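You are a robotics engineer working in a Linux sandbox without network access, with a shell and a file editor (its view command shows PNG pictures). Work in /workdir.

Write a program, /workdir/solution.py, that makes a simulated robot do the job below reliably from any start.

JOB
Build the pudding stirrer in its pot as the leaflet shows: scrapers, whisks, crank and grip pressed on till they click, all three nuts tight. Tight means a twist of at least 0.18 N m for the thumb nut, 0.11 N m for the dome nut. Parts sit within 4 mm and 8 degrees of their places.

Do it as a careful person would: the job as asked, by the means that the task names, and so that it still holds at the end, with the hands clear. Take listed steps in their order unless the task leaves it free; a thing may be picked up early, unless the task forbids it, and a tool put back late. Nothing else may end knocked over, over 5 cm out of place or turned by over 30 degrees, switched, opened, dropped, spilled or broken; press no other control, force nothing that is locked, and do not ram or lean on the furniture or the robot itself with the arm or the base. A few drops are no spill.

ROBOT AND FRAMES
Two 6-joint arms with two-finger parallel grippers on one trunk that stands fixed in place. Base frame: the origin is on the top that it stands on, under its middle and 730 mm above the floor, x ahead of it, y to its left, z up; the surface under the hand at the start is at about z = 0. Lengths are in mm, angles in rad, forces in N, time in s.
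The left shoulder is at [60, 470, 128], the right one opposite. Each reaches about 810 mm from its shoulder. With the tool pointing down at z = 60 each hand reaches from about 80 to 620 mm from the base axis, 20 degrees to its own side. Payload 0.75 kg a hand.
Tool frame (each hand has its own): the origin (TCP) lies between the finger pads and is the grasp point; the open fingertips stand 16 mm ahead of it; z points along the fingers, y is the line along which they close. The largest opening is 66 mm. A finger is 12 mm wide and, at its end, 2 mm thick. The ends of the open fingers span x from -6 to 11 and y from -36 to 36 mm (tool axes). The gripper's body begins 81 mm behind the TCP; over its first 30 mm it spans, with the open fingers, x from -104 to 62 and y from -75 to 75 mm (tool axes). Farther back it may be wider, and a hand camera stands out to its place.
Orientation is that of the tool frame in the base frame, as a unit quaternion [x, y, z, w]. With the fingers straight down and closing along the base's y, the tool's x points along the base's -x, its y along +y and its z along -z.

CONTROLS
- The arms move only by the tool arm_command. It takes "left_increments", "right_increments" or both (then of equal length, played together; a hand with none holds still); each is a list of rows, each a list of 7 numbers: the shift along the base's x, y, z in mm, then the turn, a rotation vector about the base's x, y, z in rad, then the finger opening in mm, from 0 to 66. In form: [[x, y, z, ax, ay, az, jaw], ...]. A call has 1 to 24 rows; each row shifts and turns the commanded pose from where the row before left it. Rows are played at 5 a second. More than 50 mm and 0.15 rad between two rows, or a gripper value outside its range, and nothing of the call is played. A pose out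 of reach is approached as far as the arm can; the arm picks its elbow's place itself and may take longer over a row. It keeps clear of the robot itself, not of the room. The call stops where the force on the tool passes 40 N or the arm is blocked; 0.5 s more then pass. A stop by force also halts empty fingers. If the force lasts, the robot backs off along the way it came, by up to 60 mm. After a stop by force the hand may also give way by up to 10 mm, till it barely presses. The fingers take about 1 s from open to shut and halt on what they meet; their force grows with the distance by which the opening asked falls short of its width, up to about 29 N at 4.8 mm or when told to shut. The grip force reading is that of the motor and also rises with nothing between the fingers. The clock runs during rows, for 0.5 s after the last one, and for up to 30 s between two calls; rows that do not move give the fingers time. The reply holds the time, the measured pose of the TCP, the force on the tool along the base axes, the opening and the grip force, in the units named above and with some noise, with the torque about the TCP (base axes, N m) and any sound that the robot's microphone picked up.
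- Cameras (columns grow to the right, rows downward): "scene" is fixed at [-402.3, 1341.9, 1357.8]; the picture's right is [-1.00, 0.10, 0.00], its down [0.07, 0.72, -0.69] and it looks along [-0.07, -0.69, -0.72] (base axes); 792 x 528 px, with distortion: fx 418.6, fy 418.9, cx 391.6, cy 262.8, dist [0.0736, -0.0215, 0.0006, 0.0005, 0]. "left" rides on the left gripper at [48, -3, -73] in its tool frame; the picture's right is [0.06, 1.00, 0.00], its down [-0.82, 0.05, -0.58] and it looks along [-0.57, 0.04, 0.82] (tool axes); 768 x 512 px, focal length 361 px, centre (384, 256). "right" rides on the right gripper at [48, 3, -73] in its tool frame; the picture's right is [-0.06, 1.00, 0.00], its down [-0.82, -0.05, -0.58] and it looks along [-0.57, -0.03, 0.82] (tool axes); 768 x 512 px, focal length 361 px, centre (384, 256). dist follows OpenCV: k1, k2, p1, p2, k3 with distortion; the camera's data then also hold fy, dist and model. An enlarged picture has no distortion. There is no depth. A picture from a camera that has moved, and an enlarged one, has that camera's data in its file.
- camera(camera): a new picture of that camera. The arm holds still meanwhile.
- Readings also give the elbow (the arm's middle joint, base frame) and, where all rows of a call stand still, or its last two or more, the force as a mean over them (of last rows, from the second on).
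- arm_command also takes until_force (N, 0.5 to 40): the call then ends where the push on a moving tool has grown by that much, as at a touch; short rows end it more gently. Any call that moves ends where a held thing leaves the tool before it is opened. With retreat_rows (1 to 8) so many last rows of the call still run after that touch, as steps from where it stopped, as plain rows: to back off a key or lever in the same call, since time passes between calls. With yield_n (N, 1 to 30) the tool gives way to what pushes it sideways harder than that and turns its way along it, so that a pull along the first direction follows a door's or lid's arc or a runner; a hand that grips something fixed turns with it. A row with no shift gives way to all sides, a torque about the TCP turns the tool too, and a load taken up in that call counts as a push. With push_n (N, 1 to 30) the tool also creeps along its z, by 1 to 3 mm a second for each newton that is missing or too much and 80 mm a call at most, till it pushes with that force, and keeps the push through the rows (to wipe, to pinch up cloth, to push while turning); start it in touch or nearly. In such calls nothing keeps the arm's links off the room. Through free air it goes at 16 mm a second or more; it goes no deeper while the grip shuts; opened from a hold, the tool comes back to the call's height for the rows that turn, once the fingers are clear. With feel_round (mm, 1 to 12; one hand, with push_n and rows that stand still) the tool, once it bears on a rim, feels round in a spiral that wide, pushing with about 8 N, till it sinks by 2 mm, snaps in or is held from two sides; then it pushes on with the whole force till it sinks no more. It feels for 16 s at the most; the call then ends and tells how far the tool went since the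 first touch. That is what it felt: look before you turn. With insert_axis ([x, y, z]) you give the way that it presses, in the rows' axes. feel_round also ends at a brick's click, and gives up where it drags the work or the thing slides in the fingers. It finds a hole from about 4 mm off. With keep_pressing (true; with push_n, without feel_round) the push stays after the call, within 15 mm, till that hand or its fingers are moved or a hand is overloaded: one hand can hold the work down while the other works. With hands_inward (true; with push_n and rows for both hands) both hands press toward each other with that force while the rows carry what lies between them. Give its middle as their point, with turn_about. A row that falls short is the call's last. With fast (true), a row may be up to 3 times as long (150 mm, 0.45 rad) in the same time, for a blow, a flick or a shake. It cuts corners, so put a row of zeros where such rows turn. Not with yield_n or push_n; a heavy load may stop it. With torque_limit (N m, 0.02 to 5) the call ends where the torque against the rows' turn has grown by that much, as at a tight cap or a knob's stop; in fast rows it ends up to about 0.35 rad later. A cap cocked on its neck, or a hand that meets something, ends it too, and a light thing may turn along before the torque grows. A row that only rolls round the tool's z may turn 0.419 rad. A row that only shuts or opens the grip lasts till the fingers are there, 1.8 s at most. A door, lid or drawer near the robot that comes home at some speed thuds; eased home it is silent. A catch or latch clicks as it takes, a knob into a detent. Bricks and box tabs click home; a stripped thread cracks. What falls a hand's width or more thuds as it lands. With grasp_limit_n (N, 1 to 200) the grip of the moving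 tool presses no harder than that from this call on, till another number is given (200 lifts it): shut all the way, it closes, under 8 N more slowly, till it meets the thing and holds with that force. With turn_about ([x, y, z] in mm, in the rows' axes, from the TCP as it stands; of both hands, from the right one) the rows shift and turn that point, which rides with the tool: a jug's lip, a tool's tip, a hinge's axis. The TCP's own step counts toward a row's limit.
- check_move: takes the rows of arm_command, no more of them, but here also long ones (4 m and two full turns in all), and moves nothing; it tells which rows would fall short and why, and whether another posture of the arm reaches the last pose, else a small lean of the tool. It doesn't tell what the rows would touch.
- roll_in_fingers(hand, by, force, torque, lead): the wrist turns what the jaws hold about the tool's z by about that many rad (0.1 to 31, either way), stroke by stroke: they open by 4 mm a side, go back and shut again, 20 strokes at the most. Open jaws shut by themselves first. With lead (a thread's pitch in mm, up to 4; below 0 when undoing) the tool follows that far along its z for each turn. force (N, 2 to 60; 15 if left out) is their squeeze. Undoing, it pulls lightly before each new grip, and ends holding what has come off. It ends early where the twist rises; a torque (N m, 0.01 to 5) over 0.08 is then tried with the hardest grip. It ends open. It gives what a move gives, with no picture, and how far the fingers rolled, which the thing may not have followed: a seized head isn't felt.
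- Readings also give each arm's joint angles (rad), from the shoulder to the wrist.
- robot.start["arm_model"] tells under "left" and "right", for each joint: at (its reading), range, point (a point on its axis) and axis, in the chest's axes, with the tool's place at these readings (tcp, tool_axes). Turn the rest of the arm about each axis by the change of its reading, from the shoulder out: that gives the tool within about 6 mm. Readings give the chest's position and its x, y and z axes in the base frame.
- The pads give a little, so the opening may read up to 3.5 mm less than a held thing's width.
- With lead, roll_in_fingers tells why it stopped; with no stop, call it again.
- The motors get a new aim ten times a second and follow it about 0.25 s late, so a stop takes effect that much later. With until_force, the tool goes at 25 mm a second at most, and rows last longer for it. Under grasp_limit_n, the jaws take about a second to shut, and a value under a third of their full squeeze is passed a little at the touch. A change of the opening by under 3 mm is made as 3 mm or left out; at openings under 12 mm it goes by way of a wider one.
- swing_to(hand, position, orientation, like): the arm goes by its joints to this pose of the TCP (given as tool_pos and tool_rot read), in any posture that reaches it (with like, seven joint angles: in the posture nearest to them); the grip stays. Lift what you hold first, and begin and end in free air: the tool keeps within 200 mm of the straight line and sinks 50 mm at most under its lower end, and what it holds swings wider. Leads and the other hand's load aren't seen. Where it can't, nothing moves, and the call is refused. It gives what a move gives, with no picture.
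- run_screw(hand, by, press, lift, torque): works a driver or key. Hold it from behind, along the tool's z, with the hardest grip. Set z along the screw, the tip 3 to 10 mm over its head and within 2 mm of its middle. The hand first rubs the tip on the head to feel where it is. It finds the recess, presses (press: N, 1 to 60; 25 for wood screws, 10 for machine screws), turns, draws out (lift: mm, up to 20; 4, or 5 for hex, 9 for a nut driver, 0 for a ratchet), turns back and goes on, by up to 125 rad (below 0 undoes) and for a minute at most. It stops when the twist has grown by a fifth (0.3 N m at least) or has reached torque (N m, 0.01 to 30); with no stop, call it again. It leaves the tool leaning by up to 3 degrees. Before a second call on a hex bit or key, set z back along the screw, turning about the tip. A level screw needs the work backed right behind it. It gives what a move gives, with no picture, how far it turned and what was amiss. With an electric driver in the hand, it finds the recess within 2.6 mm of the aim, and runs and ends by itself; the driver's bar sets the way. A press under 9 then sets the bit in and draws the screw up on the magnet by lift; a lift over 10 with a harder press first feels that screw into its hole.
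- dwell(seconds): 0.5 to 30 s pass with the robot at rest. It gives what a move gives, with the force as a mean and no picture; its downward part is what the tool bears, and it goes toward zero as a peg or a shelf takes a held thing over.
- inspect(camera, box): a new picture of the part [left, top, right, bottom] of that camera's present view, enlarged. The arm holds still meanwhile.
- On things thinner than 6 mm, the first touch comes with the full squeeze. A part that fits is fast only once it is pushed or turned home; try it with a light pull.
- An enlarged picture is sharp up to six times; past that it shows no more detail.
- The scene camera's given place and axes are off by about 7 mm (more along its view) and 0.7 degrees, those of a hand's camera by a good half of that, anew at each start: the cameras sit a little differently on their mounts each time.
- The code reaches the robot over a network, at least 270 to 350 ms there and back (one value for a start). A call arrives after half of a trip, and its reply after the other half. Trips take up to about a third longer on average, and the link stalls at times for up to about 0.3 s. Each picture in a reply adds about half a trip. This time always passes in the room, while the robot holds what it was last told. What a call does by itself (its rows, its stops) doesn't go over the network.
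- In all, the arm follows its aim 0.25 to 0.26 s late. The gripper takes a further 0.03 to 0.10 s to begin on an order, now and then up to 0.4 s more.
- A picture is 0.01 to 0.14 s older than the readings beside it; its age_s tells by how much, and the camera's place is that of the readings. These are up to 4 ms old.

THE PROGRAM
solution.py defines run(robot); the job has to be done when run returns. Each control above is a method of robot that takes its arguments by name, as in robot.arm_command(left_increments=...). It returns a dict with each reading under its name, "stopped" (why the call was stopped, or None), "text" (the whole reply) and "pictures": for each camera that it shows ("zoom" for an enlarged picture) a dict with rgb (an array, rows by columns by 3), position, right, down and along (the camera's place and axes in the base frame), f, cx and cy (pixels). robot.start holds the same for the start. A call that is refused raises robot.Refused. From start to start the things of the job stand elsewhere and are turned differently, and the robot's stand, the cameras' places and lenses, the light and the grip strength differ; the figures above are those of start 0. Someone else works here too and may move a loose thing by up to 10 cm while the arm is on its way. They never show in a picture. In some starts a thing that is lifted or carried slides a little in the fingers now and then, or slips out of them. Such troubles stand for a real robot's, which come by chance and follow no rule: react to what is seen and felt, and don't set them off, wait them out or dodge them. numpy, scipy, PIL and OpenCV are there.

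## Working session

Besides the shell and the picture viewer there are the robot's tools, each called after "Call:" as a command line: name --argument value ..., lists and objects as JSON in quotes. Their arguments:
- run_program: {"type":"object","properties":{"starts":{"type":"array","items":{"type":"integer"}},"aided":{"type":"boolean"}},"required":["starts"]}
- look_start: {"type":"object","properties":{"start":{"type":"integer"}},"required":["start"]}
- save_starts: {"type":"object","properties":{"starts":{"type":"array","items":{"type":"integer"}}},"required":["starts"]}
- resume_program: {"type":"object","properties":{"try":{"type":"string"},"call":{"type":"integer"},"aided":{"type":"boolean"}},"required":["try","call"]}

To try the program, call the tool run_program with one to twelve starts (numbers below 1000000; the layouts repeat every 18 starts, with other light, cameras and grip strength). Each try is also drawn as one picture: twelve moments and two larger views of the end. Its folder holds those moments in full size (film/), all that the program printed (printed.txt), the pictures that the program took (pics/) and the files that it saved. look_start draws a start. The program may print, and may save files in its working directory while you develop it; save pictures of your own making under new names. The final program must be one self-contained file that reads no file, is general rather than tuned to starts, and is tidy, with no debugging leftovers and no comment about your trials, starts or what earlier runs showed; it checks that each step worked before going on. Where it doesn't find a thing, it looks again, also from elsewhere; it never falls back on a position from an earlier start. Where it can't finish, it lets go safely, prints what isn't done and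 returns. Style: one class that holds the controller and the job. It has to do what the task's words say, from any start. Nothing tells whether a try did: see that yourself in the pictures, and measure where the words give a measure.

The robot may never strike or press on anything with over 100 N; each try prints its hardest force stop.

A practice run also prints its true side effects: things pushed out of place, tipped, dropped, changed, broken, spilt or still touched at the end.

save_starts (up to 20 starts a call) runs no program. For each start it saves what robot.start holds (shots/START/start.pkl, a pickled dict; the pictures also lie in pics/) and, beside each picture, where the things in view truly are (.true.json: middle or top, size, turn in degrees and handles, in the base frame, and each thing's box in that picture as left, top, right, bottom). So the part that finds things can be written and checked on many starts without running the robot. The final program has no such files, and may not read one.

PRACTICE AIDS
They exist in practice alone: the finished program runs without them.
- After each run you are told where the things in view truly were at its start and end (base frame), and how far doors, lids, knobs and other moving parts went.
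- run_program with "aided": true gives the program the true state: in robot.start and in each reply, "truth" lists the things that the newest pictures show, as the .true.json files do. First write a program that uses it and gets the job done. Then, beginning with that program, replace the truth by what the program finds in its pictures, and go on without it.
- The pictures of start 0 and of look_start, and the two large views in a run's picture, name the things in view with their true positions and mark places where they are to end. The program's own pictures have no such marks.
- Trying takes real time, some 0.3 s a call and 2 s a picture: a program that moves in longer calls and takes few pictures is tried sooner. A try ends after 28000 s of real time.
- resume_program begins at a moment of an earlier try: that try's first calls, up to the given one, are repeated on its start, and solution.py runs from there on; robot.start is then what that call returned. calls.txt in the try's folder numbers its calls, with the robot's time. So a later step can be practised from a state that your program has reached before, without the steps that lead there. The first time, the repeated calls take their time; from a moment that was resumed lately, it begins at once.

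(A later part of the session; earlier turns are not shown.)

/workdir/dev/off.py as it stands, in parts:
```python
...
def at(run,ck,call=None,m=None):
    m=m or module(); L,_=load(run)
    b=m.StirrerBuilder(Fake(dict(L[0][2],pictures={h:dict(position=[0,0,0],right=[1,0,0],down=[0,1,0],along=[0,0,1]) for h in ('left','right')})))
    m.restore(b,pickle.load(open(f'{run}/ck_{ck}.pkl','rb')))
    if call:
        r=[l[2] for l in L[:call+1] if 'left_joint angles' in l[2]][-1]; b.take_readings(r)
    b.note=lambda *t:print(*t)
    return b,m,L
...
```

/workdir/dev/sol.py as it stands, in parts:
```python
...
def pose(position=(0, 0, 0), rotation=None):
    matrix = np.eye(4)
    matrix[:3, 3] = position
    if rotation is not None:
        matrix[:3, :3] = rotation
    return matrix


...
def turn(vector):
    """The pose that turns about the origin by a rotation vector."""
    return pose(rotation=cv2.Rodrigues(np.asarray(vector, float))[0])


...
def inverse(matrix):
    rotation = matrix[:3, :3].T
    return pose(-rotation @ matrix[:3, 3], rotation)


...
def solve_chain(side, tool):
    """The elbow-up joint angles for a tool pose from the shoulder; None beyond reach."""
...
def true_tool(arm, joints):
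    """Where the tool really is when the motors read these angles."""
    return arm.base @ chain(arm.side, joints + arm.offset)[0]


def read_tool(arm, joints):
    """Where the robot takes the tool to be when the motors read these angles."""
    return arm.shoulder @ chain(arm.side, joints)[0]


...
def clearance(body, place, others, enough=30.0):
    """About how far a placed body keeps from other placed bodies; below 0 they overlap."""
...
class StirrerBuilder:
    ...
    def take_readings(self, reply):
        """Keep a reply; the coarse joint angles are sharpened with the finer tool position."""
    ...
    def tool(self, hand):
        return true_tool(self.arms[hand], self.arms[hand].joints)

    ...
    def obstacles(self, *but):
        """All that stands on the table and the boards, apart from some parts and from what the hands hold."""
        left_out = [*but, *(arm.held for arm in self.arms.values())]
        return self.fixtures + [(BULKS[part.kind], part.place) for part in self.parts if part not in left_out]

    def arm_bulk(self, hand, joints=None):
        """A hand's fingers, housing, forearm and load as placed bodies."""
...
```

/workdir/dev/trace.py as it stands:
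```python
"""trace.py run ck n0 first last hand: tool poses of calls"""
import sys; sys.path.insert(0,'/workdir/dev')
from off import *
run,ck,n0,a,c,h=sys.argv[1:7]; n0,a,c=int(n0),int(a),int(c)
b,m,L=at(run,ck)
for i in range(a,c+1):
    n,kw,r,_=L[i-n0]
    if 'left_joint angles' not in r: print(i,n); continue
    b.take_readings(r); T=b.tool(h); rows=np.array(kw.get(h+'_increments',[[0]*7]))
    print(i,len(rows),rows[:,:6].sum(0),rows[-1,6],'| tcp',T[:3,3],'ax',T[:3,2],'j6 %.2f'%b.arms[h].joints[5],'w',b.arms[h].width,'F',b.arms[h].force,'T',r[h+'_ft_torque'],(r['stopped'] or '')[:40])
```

```bash
cd /workdir && grep -v "    fit" runs/038_start2/out.txt | cut -c1-210 | sed -n '5,26p'; echo ...; awk '/STEP 4 /,/Traceback/' runs/038_start2/out.txt | cut -c1-170 | grep -v "fit paddle" | head -40
```

```text
[96 231s] CHECKPOINT s0 call 96
[96 231s] === STEP 0 pot
[96 231s]   plan_pot pot -> [205. -20.   0.]  
[110 269s]   choose_grasp scraper None -> (right,T[227.9 42.3 21.4],54.00) lean 11 
[117 286s]   settle right T[227.9 42.3 21.4] [ 4.5  0.  11. ] -> 0.35  
[118 288s]   take_hold right scraper -> None w 29.4 span 34.0 
[124 302s]   lower right T[ 102.6 -250.3  6.7] 6.00 -> 0.21 [-0.57 -0.15  0.21] ['stopped in row 2 (right hand): the force on the tool changed by as much as '] 
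[126 305s]   set_down right right . -> None  
[130 313s]   settle right T[294.2 -50.7 79.5] [ 4.5  0.  11. ] -> 1.04  
[152 359s]   settle right T[115.  -8.8 80.1] [ 4.5  0.  11. ] -> 0.75  
[170 394s]   settle right T[114.2 -14.7 80. ] [ 4.5  0.  11. ] -> 0.68  
[182 416s] done 88s real, cpu 42
[182 416s] CHECKPOINT s1 call 182
[182 416s] === STEP 1 paddle
[196 450s]   choose_grasp paddle . -> (left,T[434.8 187.4 105.4],29.78) lean 0 
[200 457s]   settle left T[434.8 187.4 105.4] [ 4.5  0.  11. ] -> 0.18  
[201 459s]   take_hold left paddle -> None w 8.8 span 9.8 
[203 461s]   fetch paddle . -> (left,T[0. 0. 4.5]) lean 0 
[215 484s]   settle left T[189.3 -18.2 181.6] [ 5.55  0.72 93.14] -> 0.29  
[219 492s]   lower left T[196.2 -18.1  5.5] -> 2.57 [-0.97  1.79  2.57] [] 
[220 509s]   feel_home left T[196.2 -18.1  5.5] 8 -> -1.39 [-0.97 -0.53 -1.39] ['the left tool went since the first touch: [-0.1, 0.4, -0.9]'] 
[230 536s]   sits_right paddle T[196.2 -18.1  5.5] 3.00 -> False [-3.8   1.14 -0.83] 
...
[420 904s] === STEP 4 whisk
[427 923s]     fit group [141, 142, 143] 0.58 at [193.36 -17.17   5.15] d [-0.48  1.36  0.27] r [-0.1  0.1  0.5] tilt 0.1 yaw -88.4
[435 945s]     fit whisk [144, 145, 146] 0.72 at [181.13  97.12  17.52] d [ 0.19 -0.76  0.18] r [ 2.5 -1.   0. ] tilt 90.3 yaw -123.6
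[435 945s]     fit whisk [144, 145, 146] 0.72 at [181.13  97.12  17.53] d [0.   0.01 0.04] r [ 2.8 -1.9  0. ] tilt 90.3 yaw -123.6
[435 945s]   choose_grasp whisk . -> (left,T[166.1 106.8 25.4],40.84) lean 26 
[435 945s] TROUBLE the left hand finds no free way to [149. 117.  66.] ['put_on', 'fetch', 'pick', 'arrive', 'travel']
[439 959s]   draw_back -> None  
[445 974s]     fit group [147, 148, 149] 0.58 at [193.47 -16.96   5.14] d [ 0.07  0.17 -0.01] r [ 0. -0.  0.] tilt 0.1 yaw -88.4
[453 996s]     fit whisk [150, 151, 152] 0.74 at [181.17  97.21  17.49] d [ 0.05  0.09 -0.  ] r [-1.3  0.9 -0. ] tilt 90.3 yaw -123.6
[453 996s]     fit whisk [150, 151, 152] 0.74 at [181.18  97.21  17.48] d [ 0.02 -0.   -0.  ] r [-1.4  0.9 -0. ] tilt 90.3 yaw -123.6
[453 996s]   choose_grasp whisk . -> (left,T[166.3 107.  25.4],40.84) lean 26 
[453 996s] TROUBLE the left hand finds no free way to [150. 118.  66.] ['put_on', 'fetch', 'pick', 'arrive', 'travel']
[457 1009s]   draw_back -> None  
[463 1024s]     fit group [153, 154, 155] 0.57 at [193.34 -17.04   5.08] d [-0.11 -0.07 -0.06] r [-0.  0. -0.] tilt 0.1 yaw -88.4
[471 1047s]     fit whisk [156, 157, 158] 0.72 at [181.18  97.12  17.62] d [-0.   -0.1   0.14] r [ 1.7 -1.1  0. ] tilt 90.2 yaw -123.6
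[471 1047s]     fit whisk [156, 157, 158] 0.72 at [181.19  97.12  17.61] d [ 0.01 -0.    0.02] r [-8.8  5.9 -0.1] tilt 90.2 yaw -123.7
[471 1047s]   choose_grasp whisk . -> (left,T[166.1 106.7 25.5],40.84) lean 26 
[471 1047s] TROUBLE the left hand finds no free way to [149. 116.  66.] ['put_on', 'fetch', 'pick', 'arrive', 'travel']
[475 1060s]   draw_back -> None  
[481 1075s]     fit group [159, 160, 161] 0.58 at [193.38 -16.97   5.18] d [-0.02  0.1   0.1 ] r [-0.  -0.1  0. ] tilt 0.1 yaw -88.4
[489 1097s]     fit whisk [162, 163, 164] 0.73 at [181.29  97.14  17.69] d [0.12 0.02 0.02] r [ 0.7 -0.6 -0. ] tilt 90.3 yaw -123.6
[489 1097s]     fit whisk [162, 163, 164] 0.73 at [181.29  97.13  17.67] d [-0.    0.01  0.02] r [-8.2  5.5 -0.1] tilt 90.3 yaw -123.7
[489 1097s]   choose_grasp whisk . -> (left,T[167.3 108.4 25.4],40.99) lean 28 
[490 1105s] TROUBLE stopped in row 20 (left hand): the force on the tool passed its limit at 40 N (the readings are from after the stop); the commanded pose is now the me
[494 1116s]   draw_back -> None  
[500 1131s]     fit group [165, 166, 167] 0.58 at [193.4  -17.08   4.98] d [ 0.09 -0.13 -0.2 ] r [ 0.   0.1 -0. ] tilt 0.1 yaw -88.4
[508 1153s]     fit whisk [168, 169, 170] 0.73 at [181.23  97.08  17.59] d [-0.07 -0.06 -0.1 ] r [-1.8  1.2  0. ] tilt 90.3 yaw -123.6
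[508 1153s]     fit whisk [168, 169, 170] 0.73 at [181.24  97.09  17.59] d [-0.01 -0.   -0.01] r [-0.2  0.1 -0. ] tilt 90.3 yaw -123.6
[508 1153s]   choose_grasp whisk . -> (left,T[166.2 106.8 25.4],40.84) lean 26 
[510 1161s]     fit whisk [171] 0.47 at [181.4   97.18  17.69] d [0.19 0.14 0.05] r [-0.  -0.1 -0.1] tilt 90.4 yaw -123.7
[512 1165s]   settle left T[166.2 106.8 25.4] [ 4.5  0.  11. ] -> 1.06  
[513 1166s]   take_hold left whisk -> None w 15.7 span 20.6 
[515 1168s]     fit whisk [172] 0.44 at [175.41 107.67  54.05] d [-1.99 -0.38  0.  ] r [ 0.   5.4 -1. ] tilt 94.7 yaw -122.6
[515 1168s]     fit whisk [172] 0.44 at [175.38 107.53  54.16] d [-1.9  -0.33 -0.06] r [ 0.   5.4 -0.8] tilt 94.7 yaw -122.7
[515 1168s]     fit whisk [172] 0.22 at [175.31 107.13  58.59] d [-0.43 -1.06 -0.13] r [-0.   9.2  1. ] tilt 109.9 yaw -124.3
[515 1168s]     fit whisk [172] 0.29 at [178.27 105.13  57.74] d [ 1.43 -0.04  0.86] r [-0.1 14.4 -1. ] tilt 92.3 yaw -122.7
[515 1168s]     fit whisk [172] 0.34 at [176.07 107.58  45.76] d [-2.78 -0.36 -1.91] r [ 0.1 -4.2 -0.9] tilt 85.2 yaw -122.6
[515 1168s]     fit whisk [172] 0.22 at [178.73 106.18  49.88] d [-0.03 -1.48 -1.53] r [-0.  -1.7  0.4] tilt 99.1 yaw -123.8
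[515 1168s]     fit whisk [172] 0.32 at [177.04 107.82  46.83] d [-3.66 -0.64  1.05] r [ 0.1  6.8 -2. ] tilt 84.8 yaw -121.6
[515 1168s]     fit whisk [172] 0.21 at [179.57 104.49  41.18] d [-0.82 -0.21 -0.33] r [-0.  -3.2  0.5] tilt 86.2 yaw -123.9
```

```bash
cd /workdir && cat > /tmp/i.py <<'E'
import sys; sys.path.insert(0,'/workdir/dev')
from off import *
run='runs/038_start2'; b,m,L=at(run,'s4',489)
n,kw,r,_=L[490]; print(r['text'][:900]); rows=np.array(kw['left_increments']); print(len(rows))
arm=b.arms['left']; T=m.read_tool(arm,arm.joints); print(b.tool('left')[:3,3], b.arms['right'].parked)
O=b.obstacles(); names=['leaf','trunk','foot','foot']+[p.kind for p in b.parts]
for i,row in enumerate(rows):
    T=m.pose(T[:3,3]+row[:3],m.turn(row[3:6])[:3,:3]@T[:3,:3]); q=m.solve_chain(1,m.inverse(arm.shoulder)@T)
    cl=[(round(float(m.clearance(bd,pl,[o],30)),0),j,nm) for j,(bd,pl) in enumerate(b.arm_bulk('left',q)) for o,nm in zip(O,names)]
    if i>8: print(i+1,m.true_tool(arm,q)[:3,3],q,sorted(cl)[:2])
b.take_readings(r); print(b.tool('left')[:3,3],arm.joints)
for l in L[491:495]: print(l[0],list(l[1])[:2],l[2].get('left_tool_pos'),l[2].get('left_wrist_force'),l[2]['stopped'])
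n,kw,r,_=L[-1]
for l in L[515:]: print(l[0],list(l[1])[:2],l[2].get('left_tool_pos'),l[2].get('left_wrist_force'),l[2]['stopped'])
E
python3 /tmp/i.py; tail -n 22 runs/038_start2/out.txt | cut -c1-200 | grep -v "fit whisk" | tail -n 8
```

```text
clock: 1105.3
left_tool_pos: [154.8, 120.4, 89.2]
left_tool_rot: [0.917, -0.291, 0.208, 0.18]
left_wrist_force: [0.4, -1.3, 1.6]
left_mean force: [-4.78, 20.45, 30.84]
left_ft_torque: [-0.08, 0.07, 0.05]
left_width: 41.3
left_gripper_force: 0.1
left_joint angles: [1.419, -0.136, 0.0, 2.328, -0.468, 0.473, -1.97]
left_elbow: [62.8, 451.9, 433.0]
right_tool_pos: [257.9, -399.0, 277.1]
right_tool_rot: [-0.161, 0.986, 0.032, -0.033]
right_wrist_force: [-0.6, 0.4, 1.1]
right_mean force: [1.16, 1.63, 0.6]
right_ft_torque: [-0.05, 0.07, -0.01]
right_width: 53.5
right_gripper_force: 0.0
right_joint angles: [0.278, -0.442, 0.0, 1.84, 0.072, 1.799, -0.033]
right_elbow: [-11.1, -490.1, 424.9]
left joints allow a turn about the tool's z of: [1.047, -5.061]
chest position: [0.1, 0.0, 127.9]
chest axes: [[1.0, 0.0, 0.0], [0.0, 1.0, 0.0], [0.0, 0.0, 1.0]]
stops so far: 1, the hardest at 40 N
stopped in
20
[199.21 126.85 146.17] True
10 [193.52 132.55 133.2 ] [ 1.27 -0.12  2.08 -0.18  0.89 -1.91] [(30.0, 0, 'bridge'), (30.0, 0, 'bush')]
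11 [189.67 130.94 129.21] [ 1.3  -0.14  2.12 -0.23  0.82 -1.91] [(28.0, 0, 'pot'), (30.0, 0, 'bridge')]
12 [185.86 129.35 125.23] [ 1.32 -0.16  2.17 -0.29  0.75 -1.91] [(25.0, 0, 'pot'), (30.0, 0, 'bridge')]
13 [179.34 127.54 122.01] [ 1.35 -0.17  2.21 -0.34  0.68 -1.92] [(22.0, 0, 'pot'), (30.0, 0, 'bridge')]
14 [172.85 125.72 118.79] [ 1.38 -0.19  2.26 -0.4   0.62 -1.92] [(19.0, 0, 'pot'), (30.0, 0, 'bridge')]
15 [163.33 124.38 115.89] [ 1.41 -0.2   2.3  -0.45  0.55 -1.92] [(21.0, 0, 'pot'), (30.0, 0, 'bridge')]
16 [153.82 123.01 112.99] [ 1.43 -0.22  2.35 -0.51  0.48 -1.92] [(19.0, 0, 'pot'), (30.0, 0, 'bridge')]
17 [153.45 125.76  82.95] [ 1.43 -0.13  2.35 -0.51  0.48 -1.92] [(6.0, 0, 'pot'), (30.0, 0, 'bridge')]
18 [152.95 129.24  61.69] [ 1.43 -0.07  2.35 -0.51  0.48 -1.92] [(10.0, 0, 'pot'), (12.0, 0, 'whisk')]
19 [152.95 129.24  61.69] [ 1.43 -0.07  2.35 -0.51  0.48 -1.92] [(10.0, 0, 'pot'), (12.0, 0, 'whisk')]
20 [152.95 129.24  61.69] [ 1.43 -0.07  2.35 -0.51  0.48 -1.92] [(10.0, 0, 'pot'), (12.0, 0, 'whisk')]
[156.46 119.03  90.75] [ 1.42 -0.14  2.33 -0.47  0.47 -1.97]
arm_command ['left_increments'] [154.8, 120.5, 89.3] [-0.1, -2.6, -0.3] None
arm_command ['left_increments'] [143.5, 141.6, 128.5] [1.4, -0.7, -4.1] None
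arm_command ['left_increments'] [284.0, 351.5, 238.6] [-0.3, 0.3, -4.5] None
arm_command ['left_increments'] [266.9, 401.8, 270.7] [0.1, -0.9, -4.4] None
inspect ['camera', 'box'] None None None
arm_command ['left_increments'] [161.9, 113.2, 129.8] [1.2, -5.4, -14.3] None
arm_command ['left_increments'] [286.8, 350.2, 251.7] [-0.4, -1.6, -4.9] None
arm_command ['left_increments'] [269.1, 402.8, 280.7] [1.4, -0.4, -3.2] None
camera ['camera'] None None None
  File "solution.py", line 1946, in fit
    self.insist(self.put_on, part, SimpleNamespace(base=base, seats=seats, method=method, guide=guide or base, loose=loose))
    ~~~~~~~~~~~^^^^^^^^^^^^^^^^^^^^^^^^^^^^^^^^^^^^^^^^^^^^^^^^^^^^^^^^^^^^^^^^^^^^^^^^^^^^^^^^^^^^^^^^^^^^^^^^^^^^^^^^^^^^^
  File "solution.py", line 1938, in insist
    raise Trouble("it went wrong too often")
<run_path>.Trouble: it went wrong too often

[519 1180s] TRUTH [('pot', 228, 65, 60, -113, 6), ('paddle', 226, 60, 74, -126, 6), ('scraper', 191, 15, 41, 55, 6), ('scraper', 261, 112, 51, 54, 6), ('whisk', 283, 394, 279, -176, 73)]
```

View /workdir/runs/038_start2/film.png

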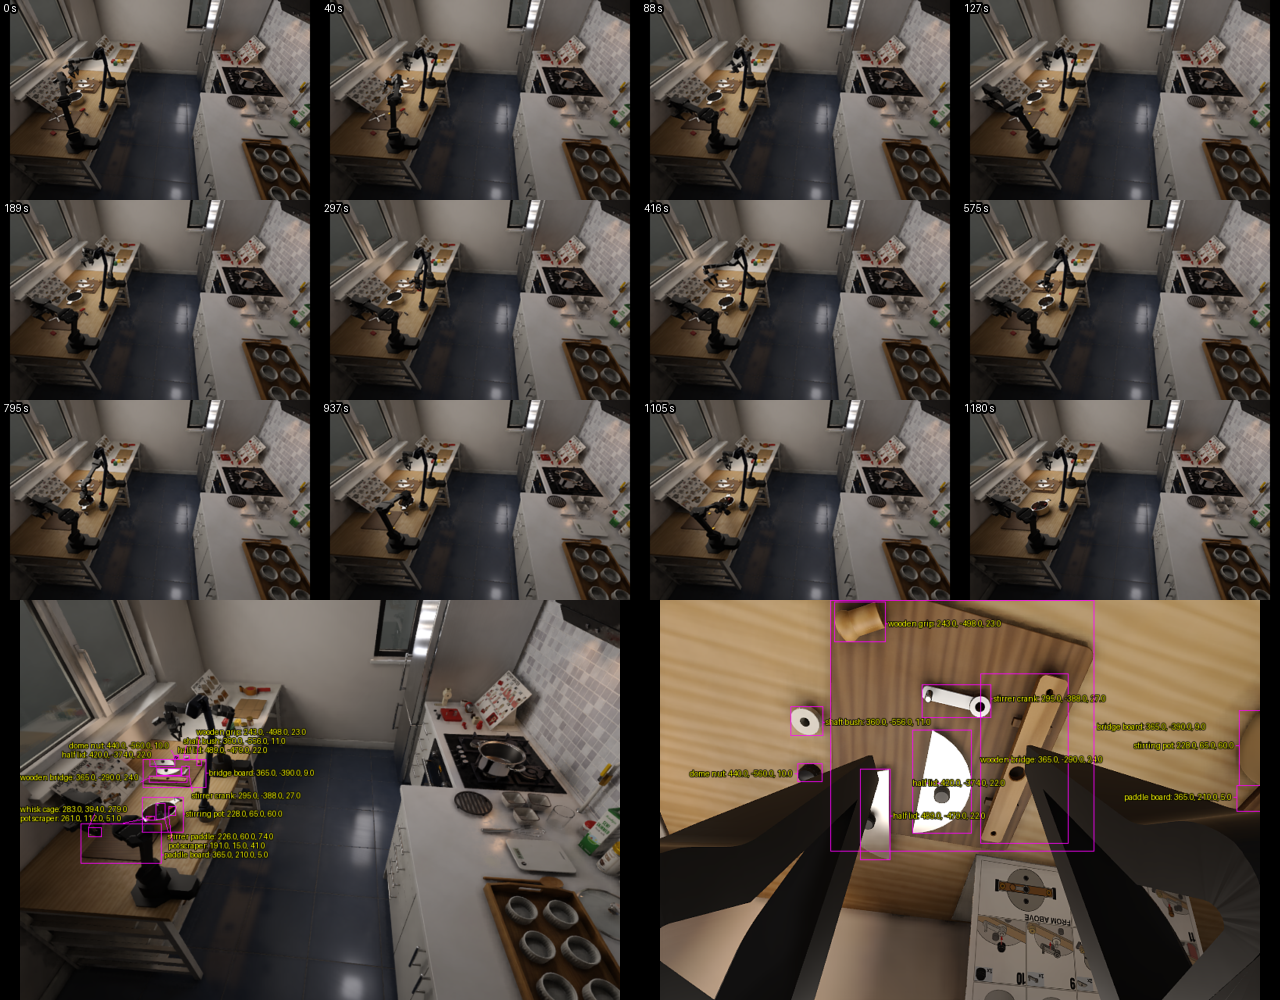

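```bash
cd /workdir && awk '/STEP 1 /,/TROUBLE/' runs/038_start2/out.txt | cut -c1-165 | tail -n 32 | awk '{k=$1; if ($3=="fit" && k==p) {n++; if (n>1) next} else n=0; p=k; print}'; echo; awk '/STEP 15 /,/TRUTH/' runs/038_start0/out.txt | cut -c1-165; awk '/STEP 0 /,/STEP 1/' runs/038_start2/out.txt | grep "fit pot" | cut -c1-165
```

```text
[182 416s] === STEP 1 paddle
[188 429s]     fit pot [68, 69, 70] 0.52 at [196.24 -18.02   0.97] d [-0.38  0.17 -0.07] r [ 0.1 -0.4  0.3] tilt 0.7 yaw -88.7
[196 450s]     fit paddle [71, 72, 73] 0.50 at [439.06 189.79   9.46] d [-0.91  1.55  1.41] r [-0.1 -0.2 -0.1] tilt 0.2 yaw 135.1
[196 450s]     fit paddle [71, 72, 73] 0.51 at [439.08 189.73   9.44] d [-0.   -0.01 -0.02] r [ 0. -0. -0.] tilt 0.2 yaw 135.1
[196 450s]   choose_grasp paddle . -> (left,T[434.8 187.4 105.4],29.78) lean 0 
[198 454s]     fit paddle [74] 0.48 at [438.84 190.14   9.4 ] d [-0.09  0.25 -0.05] r [0.1 0.1 0.1] tilt 0.2 yaw -44.8
[200 457s]   settle left T[434.8 187.4 105.4] [ 4.5  0.  11. ] -> 0.18  
[201 459s]   take_hold left paddle -> None w 8.8 span 9.8 
[203 461s]     fit paddle [75] 0.55 at [437.44 191.38  53.6 ] d [ 1.04  0.17 -0.27] r [-0.4  0.1 -0.1] tilt 0.5 yaw -44.6
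[203 461s]   fetch paddle . -> (left,T[0. 0. 4.5]) lean 0 
[205 465s]     fit pot [76] 0.41 at [197.57 -18.01   1.27] d [ 0.84 -0.02  0.3 ] r [ 0.  -0.5 -0.3] tilt 1.1 yaw -89.0
[206 465s]     fit paddle [77] 0.64 at [194.36 -21.73 117.7 ] d [ 0.33  0.15 -0.51] r [-0.  -0.1 -0. ] tilt 0.2 yaw -89.0
[215 484s]   settle left T[189.3 -18.2 181.6] [ 5.55  0.72 93.14] -> 0.29  
[216 484s]     fit paddle [78] 0.58 at [194.65 -18.17  89.01] d [-0.05  0.01  0.1 ] r [0.1 0.  0. ] tilt 0.7 yaw -88.6
[219 492s]   lower left T[196.2 -18.1  5.5] -> 2.57 [-0.97  1.79  2.57] [] 
[220 509s]   feel_home left T[196.2 -18.1  5.5] 8 -> -1.39 [-0.97 -0.53 -1.39] ['the left tool went since the first touch: [-0.1, 0.4, -0.9]'] 
[230 536s]     fit paddle [79, 80, 81] 0.59 at [197.26 -14.23   4.68] d [2.45 2.63 0.63] r [1.6 0.5 4.5] tilt 0.1 yaw -86.0
[230 536s]     fit paddle [79, 80, 81] 0.58 at [197.27 -14.23   4.68] d [ 0. -0. -0.] r [ 0.  0. -0.] tilt 0.1 yaw -86.0
[230 536s]   sits_right paddle T[196.2 -18.1  5.5] 3.00 -> False [-3.8   1.14 -0.83] 
[237 550s]     fit pot [82, 83, 84] 0.54 at [196.3  -18.21   1.08] d [ 0.13 -0.13  0.11] r [-0.1  0.1 -0.5] tilt 0.6 yaw -89.3
[237 550s]   sits_right paddle T[196.3 -18.2  5.6] 3.00 -> False [-4.    1.04 -0.93] 
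[237 550s] TROUBLE the paddle does not sit right ['put_on']

[1382 3060s] === STEP 15 crank's turn
[1388 3071s]     fit group [382, 383, 384] 0.60 at [166.46  26.24   0.19] d [-0.13 -0.04 -0.86] r [-0.   0.1  0. ] tilt 0.4 yaw -92.0
[1395 3092s]     fit group [385, 386, 387] 0.53 at [163.8   25.85 104.09] d [-1.45 -0.5   0.79] r [-0.2  0.5 -0.9] tilt 0.7 yaw -98.7
[1397 3095s]     fit group [388] 0.67 at [163.47  25.98 104.45] d [-0.15  0.12  0.37] r [0.  0.4 0. ] tilt 0.4 yaw -98.7
[1401 3103s]   settle right T[155.5 -28.3 155.6] [ 4.5  0.  11. ] -> 0.16  
[1413 3132s]     fit group [389, 390, 391] 0.53 at [166.99  26.59   0.89] d [0.35 0.32 0.7 ] r [ 0.  -0.2  0.1] tilt 0.2 yaw -91.9
[1422 3157s]     fit group [392, 393, 394] 0.58 at [164.96  26.17 104.  ] d [-2.64  0.17 -0.75] r [-0.   0.1 -6.9] tilt 0.8 yaw -97.1
[1424 3162s]     fit group [395] 0.66 at [164.43  26.53 104.28] d [-0.42  0.28  0.21] r [0.1 0.1 0.1] tilt 0.7 yaw -97.0
[1427 3168s]   settle right T[158.1 -28.2 155.5] [ 4.5  0.  11. ] -> 0.86  
[1439 3196s]     fit group [396, 397, 398] 0.57 at [166.96  26.57   0.79] d [-0.02  0.03 -0.1 ] r [-0.1  0.  -0. ] tilt 0.2 yaw -91.9
[1448 3221s]     fit group [399, 400, 401] 0.59 at [164.6   27.21 104.08] d [-2.48  0.93  0.14] r [ 0.1  0.3 -4.3] tilt 0.5 yaw -94.4
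[1448 3221s] done 70s real, cpu 121
[1451 3230s] TRUTH [('pot', 170, 26, 52, -92, 0), ('paddle', 172, 27, 66, -98, 0), ('lid', 223, 23, 86, -91, 0), ('lid', 117, 29, 86, 88, 0), ('bridge', 170, 27, 86,
[102 247s]     fit pot [45, 46, 47] 0.61 at [369.66 -85.52   1.46] d [-0.22 -0.05  1.45] r [ 0.3 -0.3 -0. ] tilt 0.4 yaw -89.7
[128 309s]     fit pot [53] 0.73 at [369.16 -86.16   1.03] d [-0.62 -0.04 -0.42] r [-0.7 -0.1 -0.3] tilt 0.6 yaw -90.0
[142 337s]     fit pot [54, 55, 56] 0.49 at [198.38  -8.44   1.1 ] d [ 3.26  9.12 -0.35] r [-0.2 -0.3 -0.5] tilt 0.7 yaw -90.2
[148 350s]     fit pot [57, 58, 59] 0.56 at [197.97  -8.1    1.2 ] d [-0.05 -0.07  0.1 ] r [0.4 0.4 2.5] tilt 0.6 yaw -87.7
[150 355s]     fit pot [60] 0.83 at [197.62  -8.32   0.44] d [-0.38  0.07 -0.76] r [-0.3 -0.  -0. ] tilt 0.3 yaw -87.7
[164 382s]     fit pot [61, 62, 63] 0.58 at [197.17 -13.94   1.12] d [ 0.02  5.49 -0.08] r [-0.1  0.2 -0.9] tilt 0.5 yaw -88.5
[166 386s]     fit pot [64] 0.80 at [196.68 -13.82   0.58] d [-0.68  0.36 -0.54] r [-0.3 -0.2  1. ] tilt 0.3 yaw -87.5
[182 416s]     fit pot [65, 66, 67] 0.58 at [196.28 -18.24   1.03] d [-0.49  2.   -0.08] r [ 0.  -0.  -0.4] tilt 0.5 yaw -89.0
```

```bash
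cd /workdir && python3 dev/trace.py runs/038_start0 s15 0 1400 1407 right | cut -c1-220; python3 dev/trace.py runs/038_start0 s15 0 1427 1432 right | cut -c1-220;  awk '/STEP 12 /,/STEP 15/' runs/038_start0/out.txt | grep -v -E "roll right|roll left|wind" | cut -c1-165 | awk '{k=$1; if ($3=="fit" && k==p) {n++; if (n>0) next} else n=0; p=k; print}'
```

```text
1400 6 [-1.26  0.84  3.05  0.   -0.   -0.  ] 45.0 | tcp [156.32 -28.45 156.82] ax [ 0.01  0.01 -1.  ] j6 0.04 w 44.3 F [-0.3  0.8  3.8] T [-0.21, 0.1, 0.02] 
1401 6 [-0.41  0.04 -0.63 -0.   -0.   -0.  ] 45.0 | tcp [155.49 -28.54 155.48] ax [ 0.01  0.01 -1.  ] j6 0.04 w 44.3 F [0.5 0.4 3. ] T [-0.22, 0.14, 0.03] 
1402 1 [0. 0. 0. 0. 0. 0.] 0.0 | tcp [155.67 -28.7  155.13] ax [ 0.01  0.01 -1.  ] j6 0.04 w 25.2 F [0.7 2.  6.6] T [-0.13, 0.04, 0.01] 
1403 8 [ 9.02  1.32  4.08  0.01 -0.    0.14] 0.0 | tcp [158.59 -28.54 155.25] ax [ 0.01 -0.   -1.  ] j6 -0.11 w 25.2 F [-2.8 -9.1 -1. ] T [0.09, 0.04, -0.08] 
1404 1 [0. 0. 0. 0. 0. 0.] 41.2 | tcp [162.64 -29.34 154.28] ax [ 0.01 -0.   -1.  ] j6 -0.12 w 41.2 F [-2.4 -7.6 -2.8] T [0.01, -0.09, 0.0] 
1405 5 [-7.45 -1.18 56.89  0.02 -0.    0.  ] 41.2 | tcp [157.27 -28.   198.45] ax [ 0.   -0.01 -1.  ] j6 -0.11 w 41.2 F [ 0.3  0.9 -4.6] T [0.24, 0.01, 0.03] 
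1406 14 [ 116.52 -373.26   65.4     0.      0.01   -1.13] 41.2 | tcp [ 270.7  -397.47  279.93] ax [ 0.02  0.01 -1.  ] j6 -0.01 w 41.2 F [5.1 1.9 3.7] T [0.04, -0.27, -0.03] 
1407 1 [0 0 0 0 0 0] 0 | tcp [ 269.71 -397.79  279.2 ] ax [ 0.02  0.01 -1.  ] j6 -0.01 w 41.2 F [4.1 1.2 2. ] T [0.02, -0.17, 0.0] 
1427 6 [-1.88  1.24 -0.41 -0.01 -0.   -0.  ] 45.0 | tcp [157.28 -27.88 155.65] ax [ 0.01 -0.   -1.  ] j6 0.01 w 45.2 F [0.4 0.8 3.1] T [-0.24, 0.12, 0.0] 
1428 1 [0. 0. 0. 0. 0. 0.] 0.0 | tcp [157.82 -28.11 155.28] ax [ 0.01 -0.   -1.  ] j6 0.01 w 25.2 F [ 0.3 -2.2  4.4] T [0.06, -0.01, 0.0] 
1429 8 [ 8.79  2.08  3.93  0.02 -0.01  0.12] 0.0 | tcp [161.69 -27.76 155.25] ax [ 0.01  0.   -1.  ] j6 -0.12 w 25.2 F [-2.1 -8.4  2.5] T [-0.33, 0.08, -0.08] 
1430 1 [0. 0. 0. 0. 0. 0.] 41.2 | tcp [163.03 -26.61 155.11] ax [ 0.02  0.01 -1.  ] j6 -0.12 w 41.2 F [-1.5 -8.2 -0.4] T [-0.22, 0.11, -0.03] 
1431 5 [-5.38 -2.25 55.8   0.01  0.    0.01] 41.2 | tcp [162.62 -27.42 197.19] ax [ 0.01 -0.   -1.  ] j6 -0.13 w 41.2 F [ 0.9  0.8 -4.7] T [0.22, -0.11, 0.01] 
1432 13 [ 111.82 -374.05   66.59   -0.      0.02   -1.14] 41.2 | tcp [ 268.3  -398.03  280.62] ax [ 0.02  0.01 -1.  ] j6 -0.01 w 41.2 F [4.3 2.  3.1] T [0.02, -0.27, -0.03] 
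[1091 2400s] === STEP 12 crank
[1097 2414s]     fit group [318, 319, 320] 0.58 at [166.69  26.29   1.04] d [-0.1   0.3   0.26] r [ 0.2  0.2 -0.1] tilt 0.3 yaw -92.0
[1104 2431s]     fit crank [321, 322, 323] 0.80 at [ 294.45 -163.     10.57] d [-0.66  0.07 -1.49] r [ 1.1  0.  -0.1] tilt 0.1 yaw -90.7
[1104 2431s]   choose_grasp crank . -> (right,T[ 294.6 -158.5  29.1],44.00) lean 0 
[1106 2437s]     fit crank [324] 0.86 at [ 294.64 -162.54   10.95] d [0.14 0.3  0.1 ] r [ 0.6  0.1 -0.1] tilt 0.6 yaw -90.9
[1111 2447s]   settle right T[ 294.6 -158.5  29.1] [ 4.5  0.  11. ] -> 0.77  
[1112 2449s]   take_hold right crank -> None w 22.2 span 24.0 
[1114 2451s]     fit crank [325] 0.81 at [ 292.84 -161.18   53.56] d [-0.36 -0.36  0.57] r [-0.5  0.9  0.1] tilt 1.6 yaw -90.5
[1114 2451s]   fetch crank . -> (right,T[ 0.  0. 97.2]) lean 1 
[1116 2456s]     fit group [326] 0.56 at [165.97  24.57   2.68] d [-0.92 -1.01  1.64] r [-0.8 -0.2 -0.2] tilt 0.7 yaw -92.2
[1117 2456s]     fit crank [327] 0.74 at [165.4   30.7  148.14] d [ 0.06  0.04 -0.35] r [0.1 0.5 0.1] tilt 0.2 yaw -94.1
[1125 2473s]   settle right T[167.3 30.9 150.4] [ 4.38 -0.32 19.32] -> 0.39  
[1126 2473s]     fit crank [328] 0.81 at [165.96  28.89 132.2 ] d [-0.07 -0.05  0.19] r [-0.4 -0.2 -0.1] tilt 0.9 yaw -94.2
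[1129 2479s]   lower right T[167.  27.2 102. ] -> 2.33 [-0.42 -1.42  2.33] ['stopped in row 1 (right hand): the force on the tool changed by as much as '] 
[1137 2493s]     fit crank [329, 330, 331] 0.81 at [165.58  26.35 104.32] d [-1.15  0.47 -0.15] r [ 0.3 -0.5  0.1] tilt 0.1 yaw -94.2
[1137 2493s]   sits_right crank T[167.  27.2 102. ] 5.00 -> True [ 0.97 -1.41  2.32] 
[1137 2493s]   sits_right crank T[167.  27.2 102. ] 5.00 -> True [ 0.97 -1.41  2.32] 
[1144 2508s]     fit crank [332, 333, 334] 0.80 at [165.66  26.26 104.4 ] d [ 0.04 -0.1   0.07] r [ 0.  -0.1 -0. ] tilt 0.0 yaw -94.2
[1146 2514s]     fit crank [335] 0.82 at [165.23  26.2  104.57] d [-0.35 -0.05  0.2 ] r [-0.   0.3 -0. ] tilt 0.2 yaw -94.2
[1150 2522s]   settle right T[168.3 27.8 138.3] [ 5.5  0.  16. ] -> 0.10  
[1161 2537s]   push right True [([0.0, 0.0, 2.0], [-0.1, -0.1, -0.0]), ([-1.0, -1.0, 4.0], [-0.1, -0.4, -0.1]), ([-0.0, -5.0, 7.0], [-0.1, -0.4, -0.3]), ([0.0, 2.0, 
[1163 2540s]   press_home crank -> None  
[1163 2540s] done 79s real, cpu 109
[1163 2540s] CHECKPOINT s13 call 1163
[1163 2540s] === STEP 13 dome nut
[1169 2552s]     fit crank [336, 337, 338] 0.82 at [165.45  26.18 103.2 ] d [-0.19 -0.07 -1.19] r [-0.  0.  0.] tilt 0.0 yaw -94.2
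[1176 2570s]     fit dome nut [339, 340, 341] 0.80 at [ 175.77 -313.86    1.46] d [-0.2  -0.47  0.21] r [-2.5  0.  -0.5] tilt 1.1 yaw 178.6
[1176 2570s]   choose_grasp dome nut . -> (right,T[ 175.8 -313.5  20. ],45.59) lean 1 
[1178 2577s]     fit dome nut [342] 0.84 at [ 175.99 -314.11    1.92] d [ 0.2  -0.25  0.46] r [ 0.  -0.1  0. ] tilt 1.0 yaw 178.6
[1180 2581s]   settle right T[ 175.8 -313.5  20. ] [ 4.5  0.  11. ] -> 0.64  
[1181 2583s]   take_hold right dome nut -> None w 24.7 span 25.6 
[1183 2585s]     fit dome nut [343] 0.69 at [ 175.31 -311.4    50.52] d [ 0.86 -0.24 -0.2 ] r [-0.3 -0.3  0.3] tilt 0.6 yaw 178.0
[1183 2585s]   fetch dome nut . -> (right,T[ 0.  0. 13.3]) lean 0 
[1185 2591s]     fit crank [344] 0.89 at [165.25  26.1  102.92] d [-0.19 -0.02 -0.18] r [-0.2  0.2 -0.1] tilt 0.3 yaw -94.2
[1186 2591s]     fit dome nut [345] 0.71 at [164.15  29.65 140.27] d [ 0.02 -0.01  0.02] r [-0.1  0.1  0.4] tilt 1.3 yaw -161.6
[1190 2599s]   settle right T[165.1 25.7 149.8] [-0.55 -0.19 17.32] -> 0.53  
[1191 2599s]     fit dome nut [346] 0.67 at [164.7   27.14 132.89] d [-0.05 -0.03  0.05] r [ 0.2 -0.1  0.1] tilt 0.2 yaw -161.8
[1193 2603s]   lower right T[165.4 26.2 116.5] -> 10.73 [ 0.98 -1.37 10.73] ['stopped in row 3 (right hand): the force on the tool changed by as much as '] 
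[1194 2621s]   feel_home right T[165.4 26.2 116.5] 8 -> 8.08 [ 0.89 -1.18  8.08] ['the right tool went since the first touch: [0.0, -0.1, -0.3]'] 
[1204 2646s]     fit dome nut [347, 348, 349] 0.72 at [166.45  27.1  123.79] d [ 0.16  2.15 -0.79] r [ -0.2   0.3 -16.9] tilt 0.1 yaw -178.4
[1204 2646s]   sits_right dome nut T[165.4 26.2 116.5] 12.00 -> True [-1.24 -0.54  7.29] 
[1204 2646s]   sits_right dome nut T[165.4 26.2 116.5] 12.00 -> True [-1.24 -0.54  7.29] 
[1212 2671s]     fit group [350, 351, 352] 0.60 at [165.47  26.36 103.56] d [-0.35  0.04  0.15] r [ 0.4 -0.7 -0.3] tilt 0.8 yaw -94.4
[1220 2693s]     fit dome nut [353, 354, 355] 0.73 at [166.47  27.11 123.76] d [ 0.35  0.05 -0.4 ] r [-0.4  0.7  0.4] tilt 0.1 yaw -178.3
[1225 2709s]     fit group [356] 0.53 at [165.81  26.36 104.05] d [ 0.37 -0.21  0.2 ] r [0.6 0.1 0. ] tilt 1.2 yaw -94.4
[1229 2717s]   settle right T[165.6 -41.3 134.4] [ 4.5  0.  11. ] -> 0.30  
[1238 2732s]     fit dome nut [357] 0.82 at [166.55  25.72 124.07] d [ 0.09 -1.39  0.31] r [-0.  0. -0.] tilt 0.0 yaw -0.0
[1240 2737s]   settle left T[166.6 25.7 143.6] [ 4.5  0.  11. ] 0.80 0.80 4 -> 0.63  
[1248 2756s]     fit dome nut [358] 0.80 at [167.25  26.29 123.16] d [ 0.71  0.57 -0.91] r [0. 0. 0.] tilt 0.0 yaw 0.0
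[1255 2775s]     fit dome nut [359] 0.79 at [166.55  26.24 122.54] d [-0.7  -0.05 -0.61] r [-0.  0.  0.] tilt 0.0 yaw 0.0
[1262 2792s]     fit dome nut [360] 0.78 at [166.87  25.94 121.67] d [ 0.34 -0.27 -0.87] r [-0.1  0.1  0. ] tilt 0.2 yaw -0.0
[1269 2810s]     fit dome nut [361] 0.82 at [166.83  26.28 120.12] d [-0.04  0.35 -1.56] r [-0.1  0.   0. ] tilt 0.1 yaw 0.0
[1272 2817s]   settle left T[166.8 26.3 139.6] [ 4.5  0.  11. ] 0.80 0.80 4 -> 0.41  
[1280 2839s]     fit dome nut [362] 0.80 at [167.63  26.12 119.29] d [ 0.81 -0.15 -0.83] r [-0.1  0.   0. ] tilt 0.1 yaw 0.0
[1289 2870s]     fit dome nut [363] 0.78 at [168.03  26.03 117.96] d [ 0.4  -0.08 -1.32] r [-0. -0.  0.] tilt 0.0 yaw 0.0
[1290 2872s]   settle left T[168.  26. 137.5] [ 4.5  0.  11. ] 0.80 0.80 4 -> 0.79  
[1300 2904s]     fit dome nut [364] 0.76 at [169.18  25.59 117.01] d [ 1.15 -0.42 -0.96] r [-0.1  0.1 -0. ] tilt 0.1 yaw -0.0
[1305 2913s]     fit dome nut [365] 0.74 at [168.57  25.46 116.95] d [-0.58 -0.12 -0.06] r [-0.   0.1  0. ] tilt 0.1 yaw 0.0
[1308 2920s]   settle left T[171.7 28. 136.4] [ 4.5  0.  11. ] 0.80 0.80 4 -> 0.38  
[1319 2932s]   pull_tight left dome nut 0.11 -> True  
[1325 2945s] done 364s real, cpu 115
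[1325 2945s] CHECKPOINT s14 call 1325
[1325 2945s] === STEP 14 grip
[1333 2966s]     fit group [366, 367, 368] 0.54 at [165.04  26.5  104.26] d [-2.25  0.19  0.65] r [ 0.1 -0.6 -3.4] tilt 1.4 yaw -97.8
[1341 2988s]     fit grip [369, 370, 371] 0.72 at [ 352.3  -323.52   21.74] d [-0.62 -0.16  0.17] r [-3.6  1.2 -0. ] tilt 86.5 yaw 97.9
[1341 2988s]   choose_grasp grip . -> (right,T[ 364.9 -321.2  33.5],42.00) lean 4 
[1343 2995s]     fit grip [372] 0.77 at [ 352.04 -323.71   22.76] d [-0.24 -0.22  0.79] r [-0.   0.6 -0.1] tilt 87.1 yaw 97.9
[1346 3001s]   settle right T[ 364.9 -321.2  33.5] [ 4.5  0.  11. ] -> 1.05  
[1347 3002s]   take_hold right grip -> None w 20.3 span 22.0 
[1349 3004s]     fit grip [373] 0.72 at [ 351.89 -323.37   68.74] d [ 0.2  -0.44 -0.15] r [0.  0.5 0.6] tilt 86.6 yaw 97.3
[1349 3004s]   plan_hand_over right . -> (T[360.  0. 190.],T[ 0.  2.2 44.7],45)  
[1351 3011s]     fit grip [374] 0.62 at [358.44   4.62 166.82] d [ 0.1   0.01 -0.07] r [ 0.  -0.2  0. ] tilt 21.7 yaw -150.9
[1354 3014s]     fit grip [375, 376] 0.72 at [358.28   5.63 166.97] d [-0.17 -0.13  0.6 ] r [ 0.1 -0.4 -0.2] tilt 21.3 yaw -150.9
[1357 3021s]   settle left T[352.7 18.6 209.4] [ 4.5  0.  11. ] -> 0.85  
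[1358 3022s]   take_hold left grip -> None w 25.1 span 26.9 
[1362 3026s]     fit grip [377, 378] 0.72 at [358.31   6.32 166.01] d [-0.04 -0.25  0.11] r [ 0.1 -0.1 -0.5] tilt 21.3 yaw -150.4
[1363 3032s]   fetch grip . -> (left,T[59.  0.  7.8]) lean 11 
[1365 3035s]     fit group [379] 0.78 at [166.93  26.62 103.14] d [ 1.06  0.33 -0.9 ] r [-0.4  1.2 -2.4] tilt 0.1 yaw -100.3
[1366 3035s]     fit grip [380] 0.78 at [153.02 -35.46 161.42] d [0.44 0.1  0.11] r [-0.   0.2 -0.1] tilt 1.4 yaw -165.4
[1369 3041s]   settle left T[155.8 -34.8 186.1] [11.05 -0.22 43.36] -> 0.53  
[1370 3041s]     fit grip [381] 0.79 at [155.13 -32.75 140.44] d [-0.01 -0.01  0.02] r [-0.  -0.1 -0.3] tilt 1.3 yaw -164.7
[1374 3048s]   lower left T[156.8 -32. 111.5] -> 2.63 [-1.9   0.9   2.63] ['stopped in row 1 (left hand): the force on the tool changed by as much as w'] 
[1380 3057s]   push left True [([-2.0, 9.0, -0.0], [0.1, -0.1, -2.0]), ([-0.0, 0.0, 4.0], [0.4, -0.5, -2.2]), ([-1.0, 4.0, 6.0], [0.4, -0.4, -2.4]), ([-1.0, 4.0, 11.
[1380 3057s]   clip_on left . T[156.8 -32. 111.5] -> None True [-1.5  -0.06 -0.38] [] 
[1382 3060s] done 70s real, cpu 118
[1382 3060s] CHECKPOINT s15 call 1382
[1382 3060s] === STEP 15 crank's turn
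```

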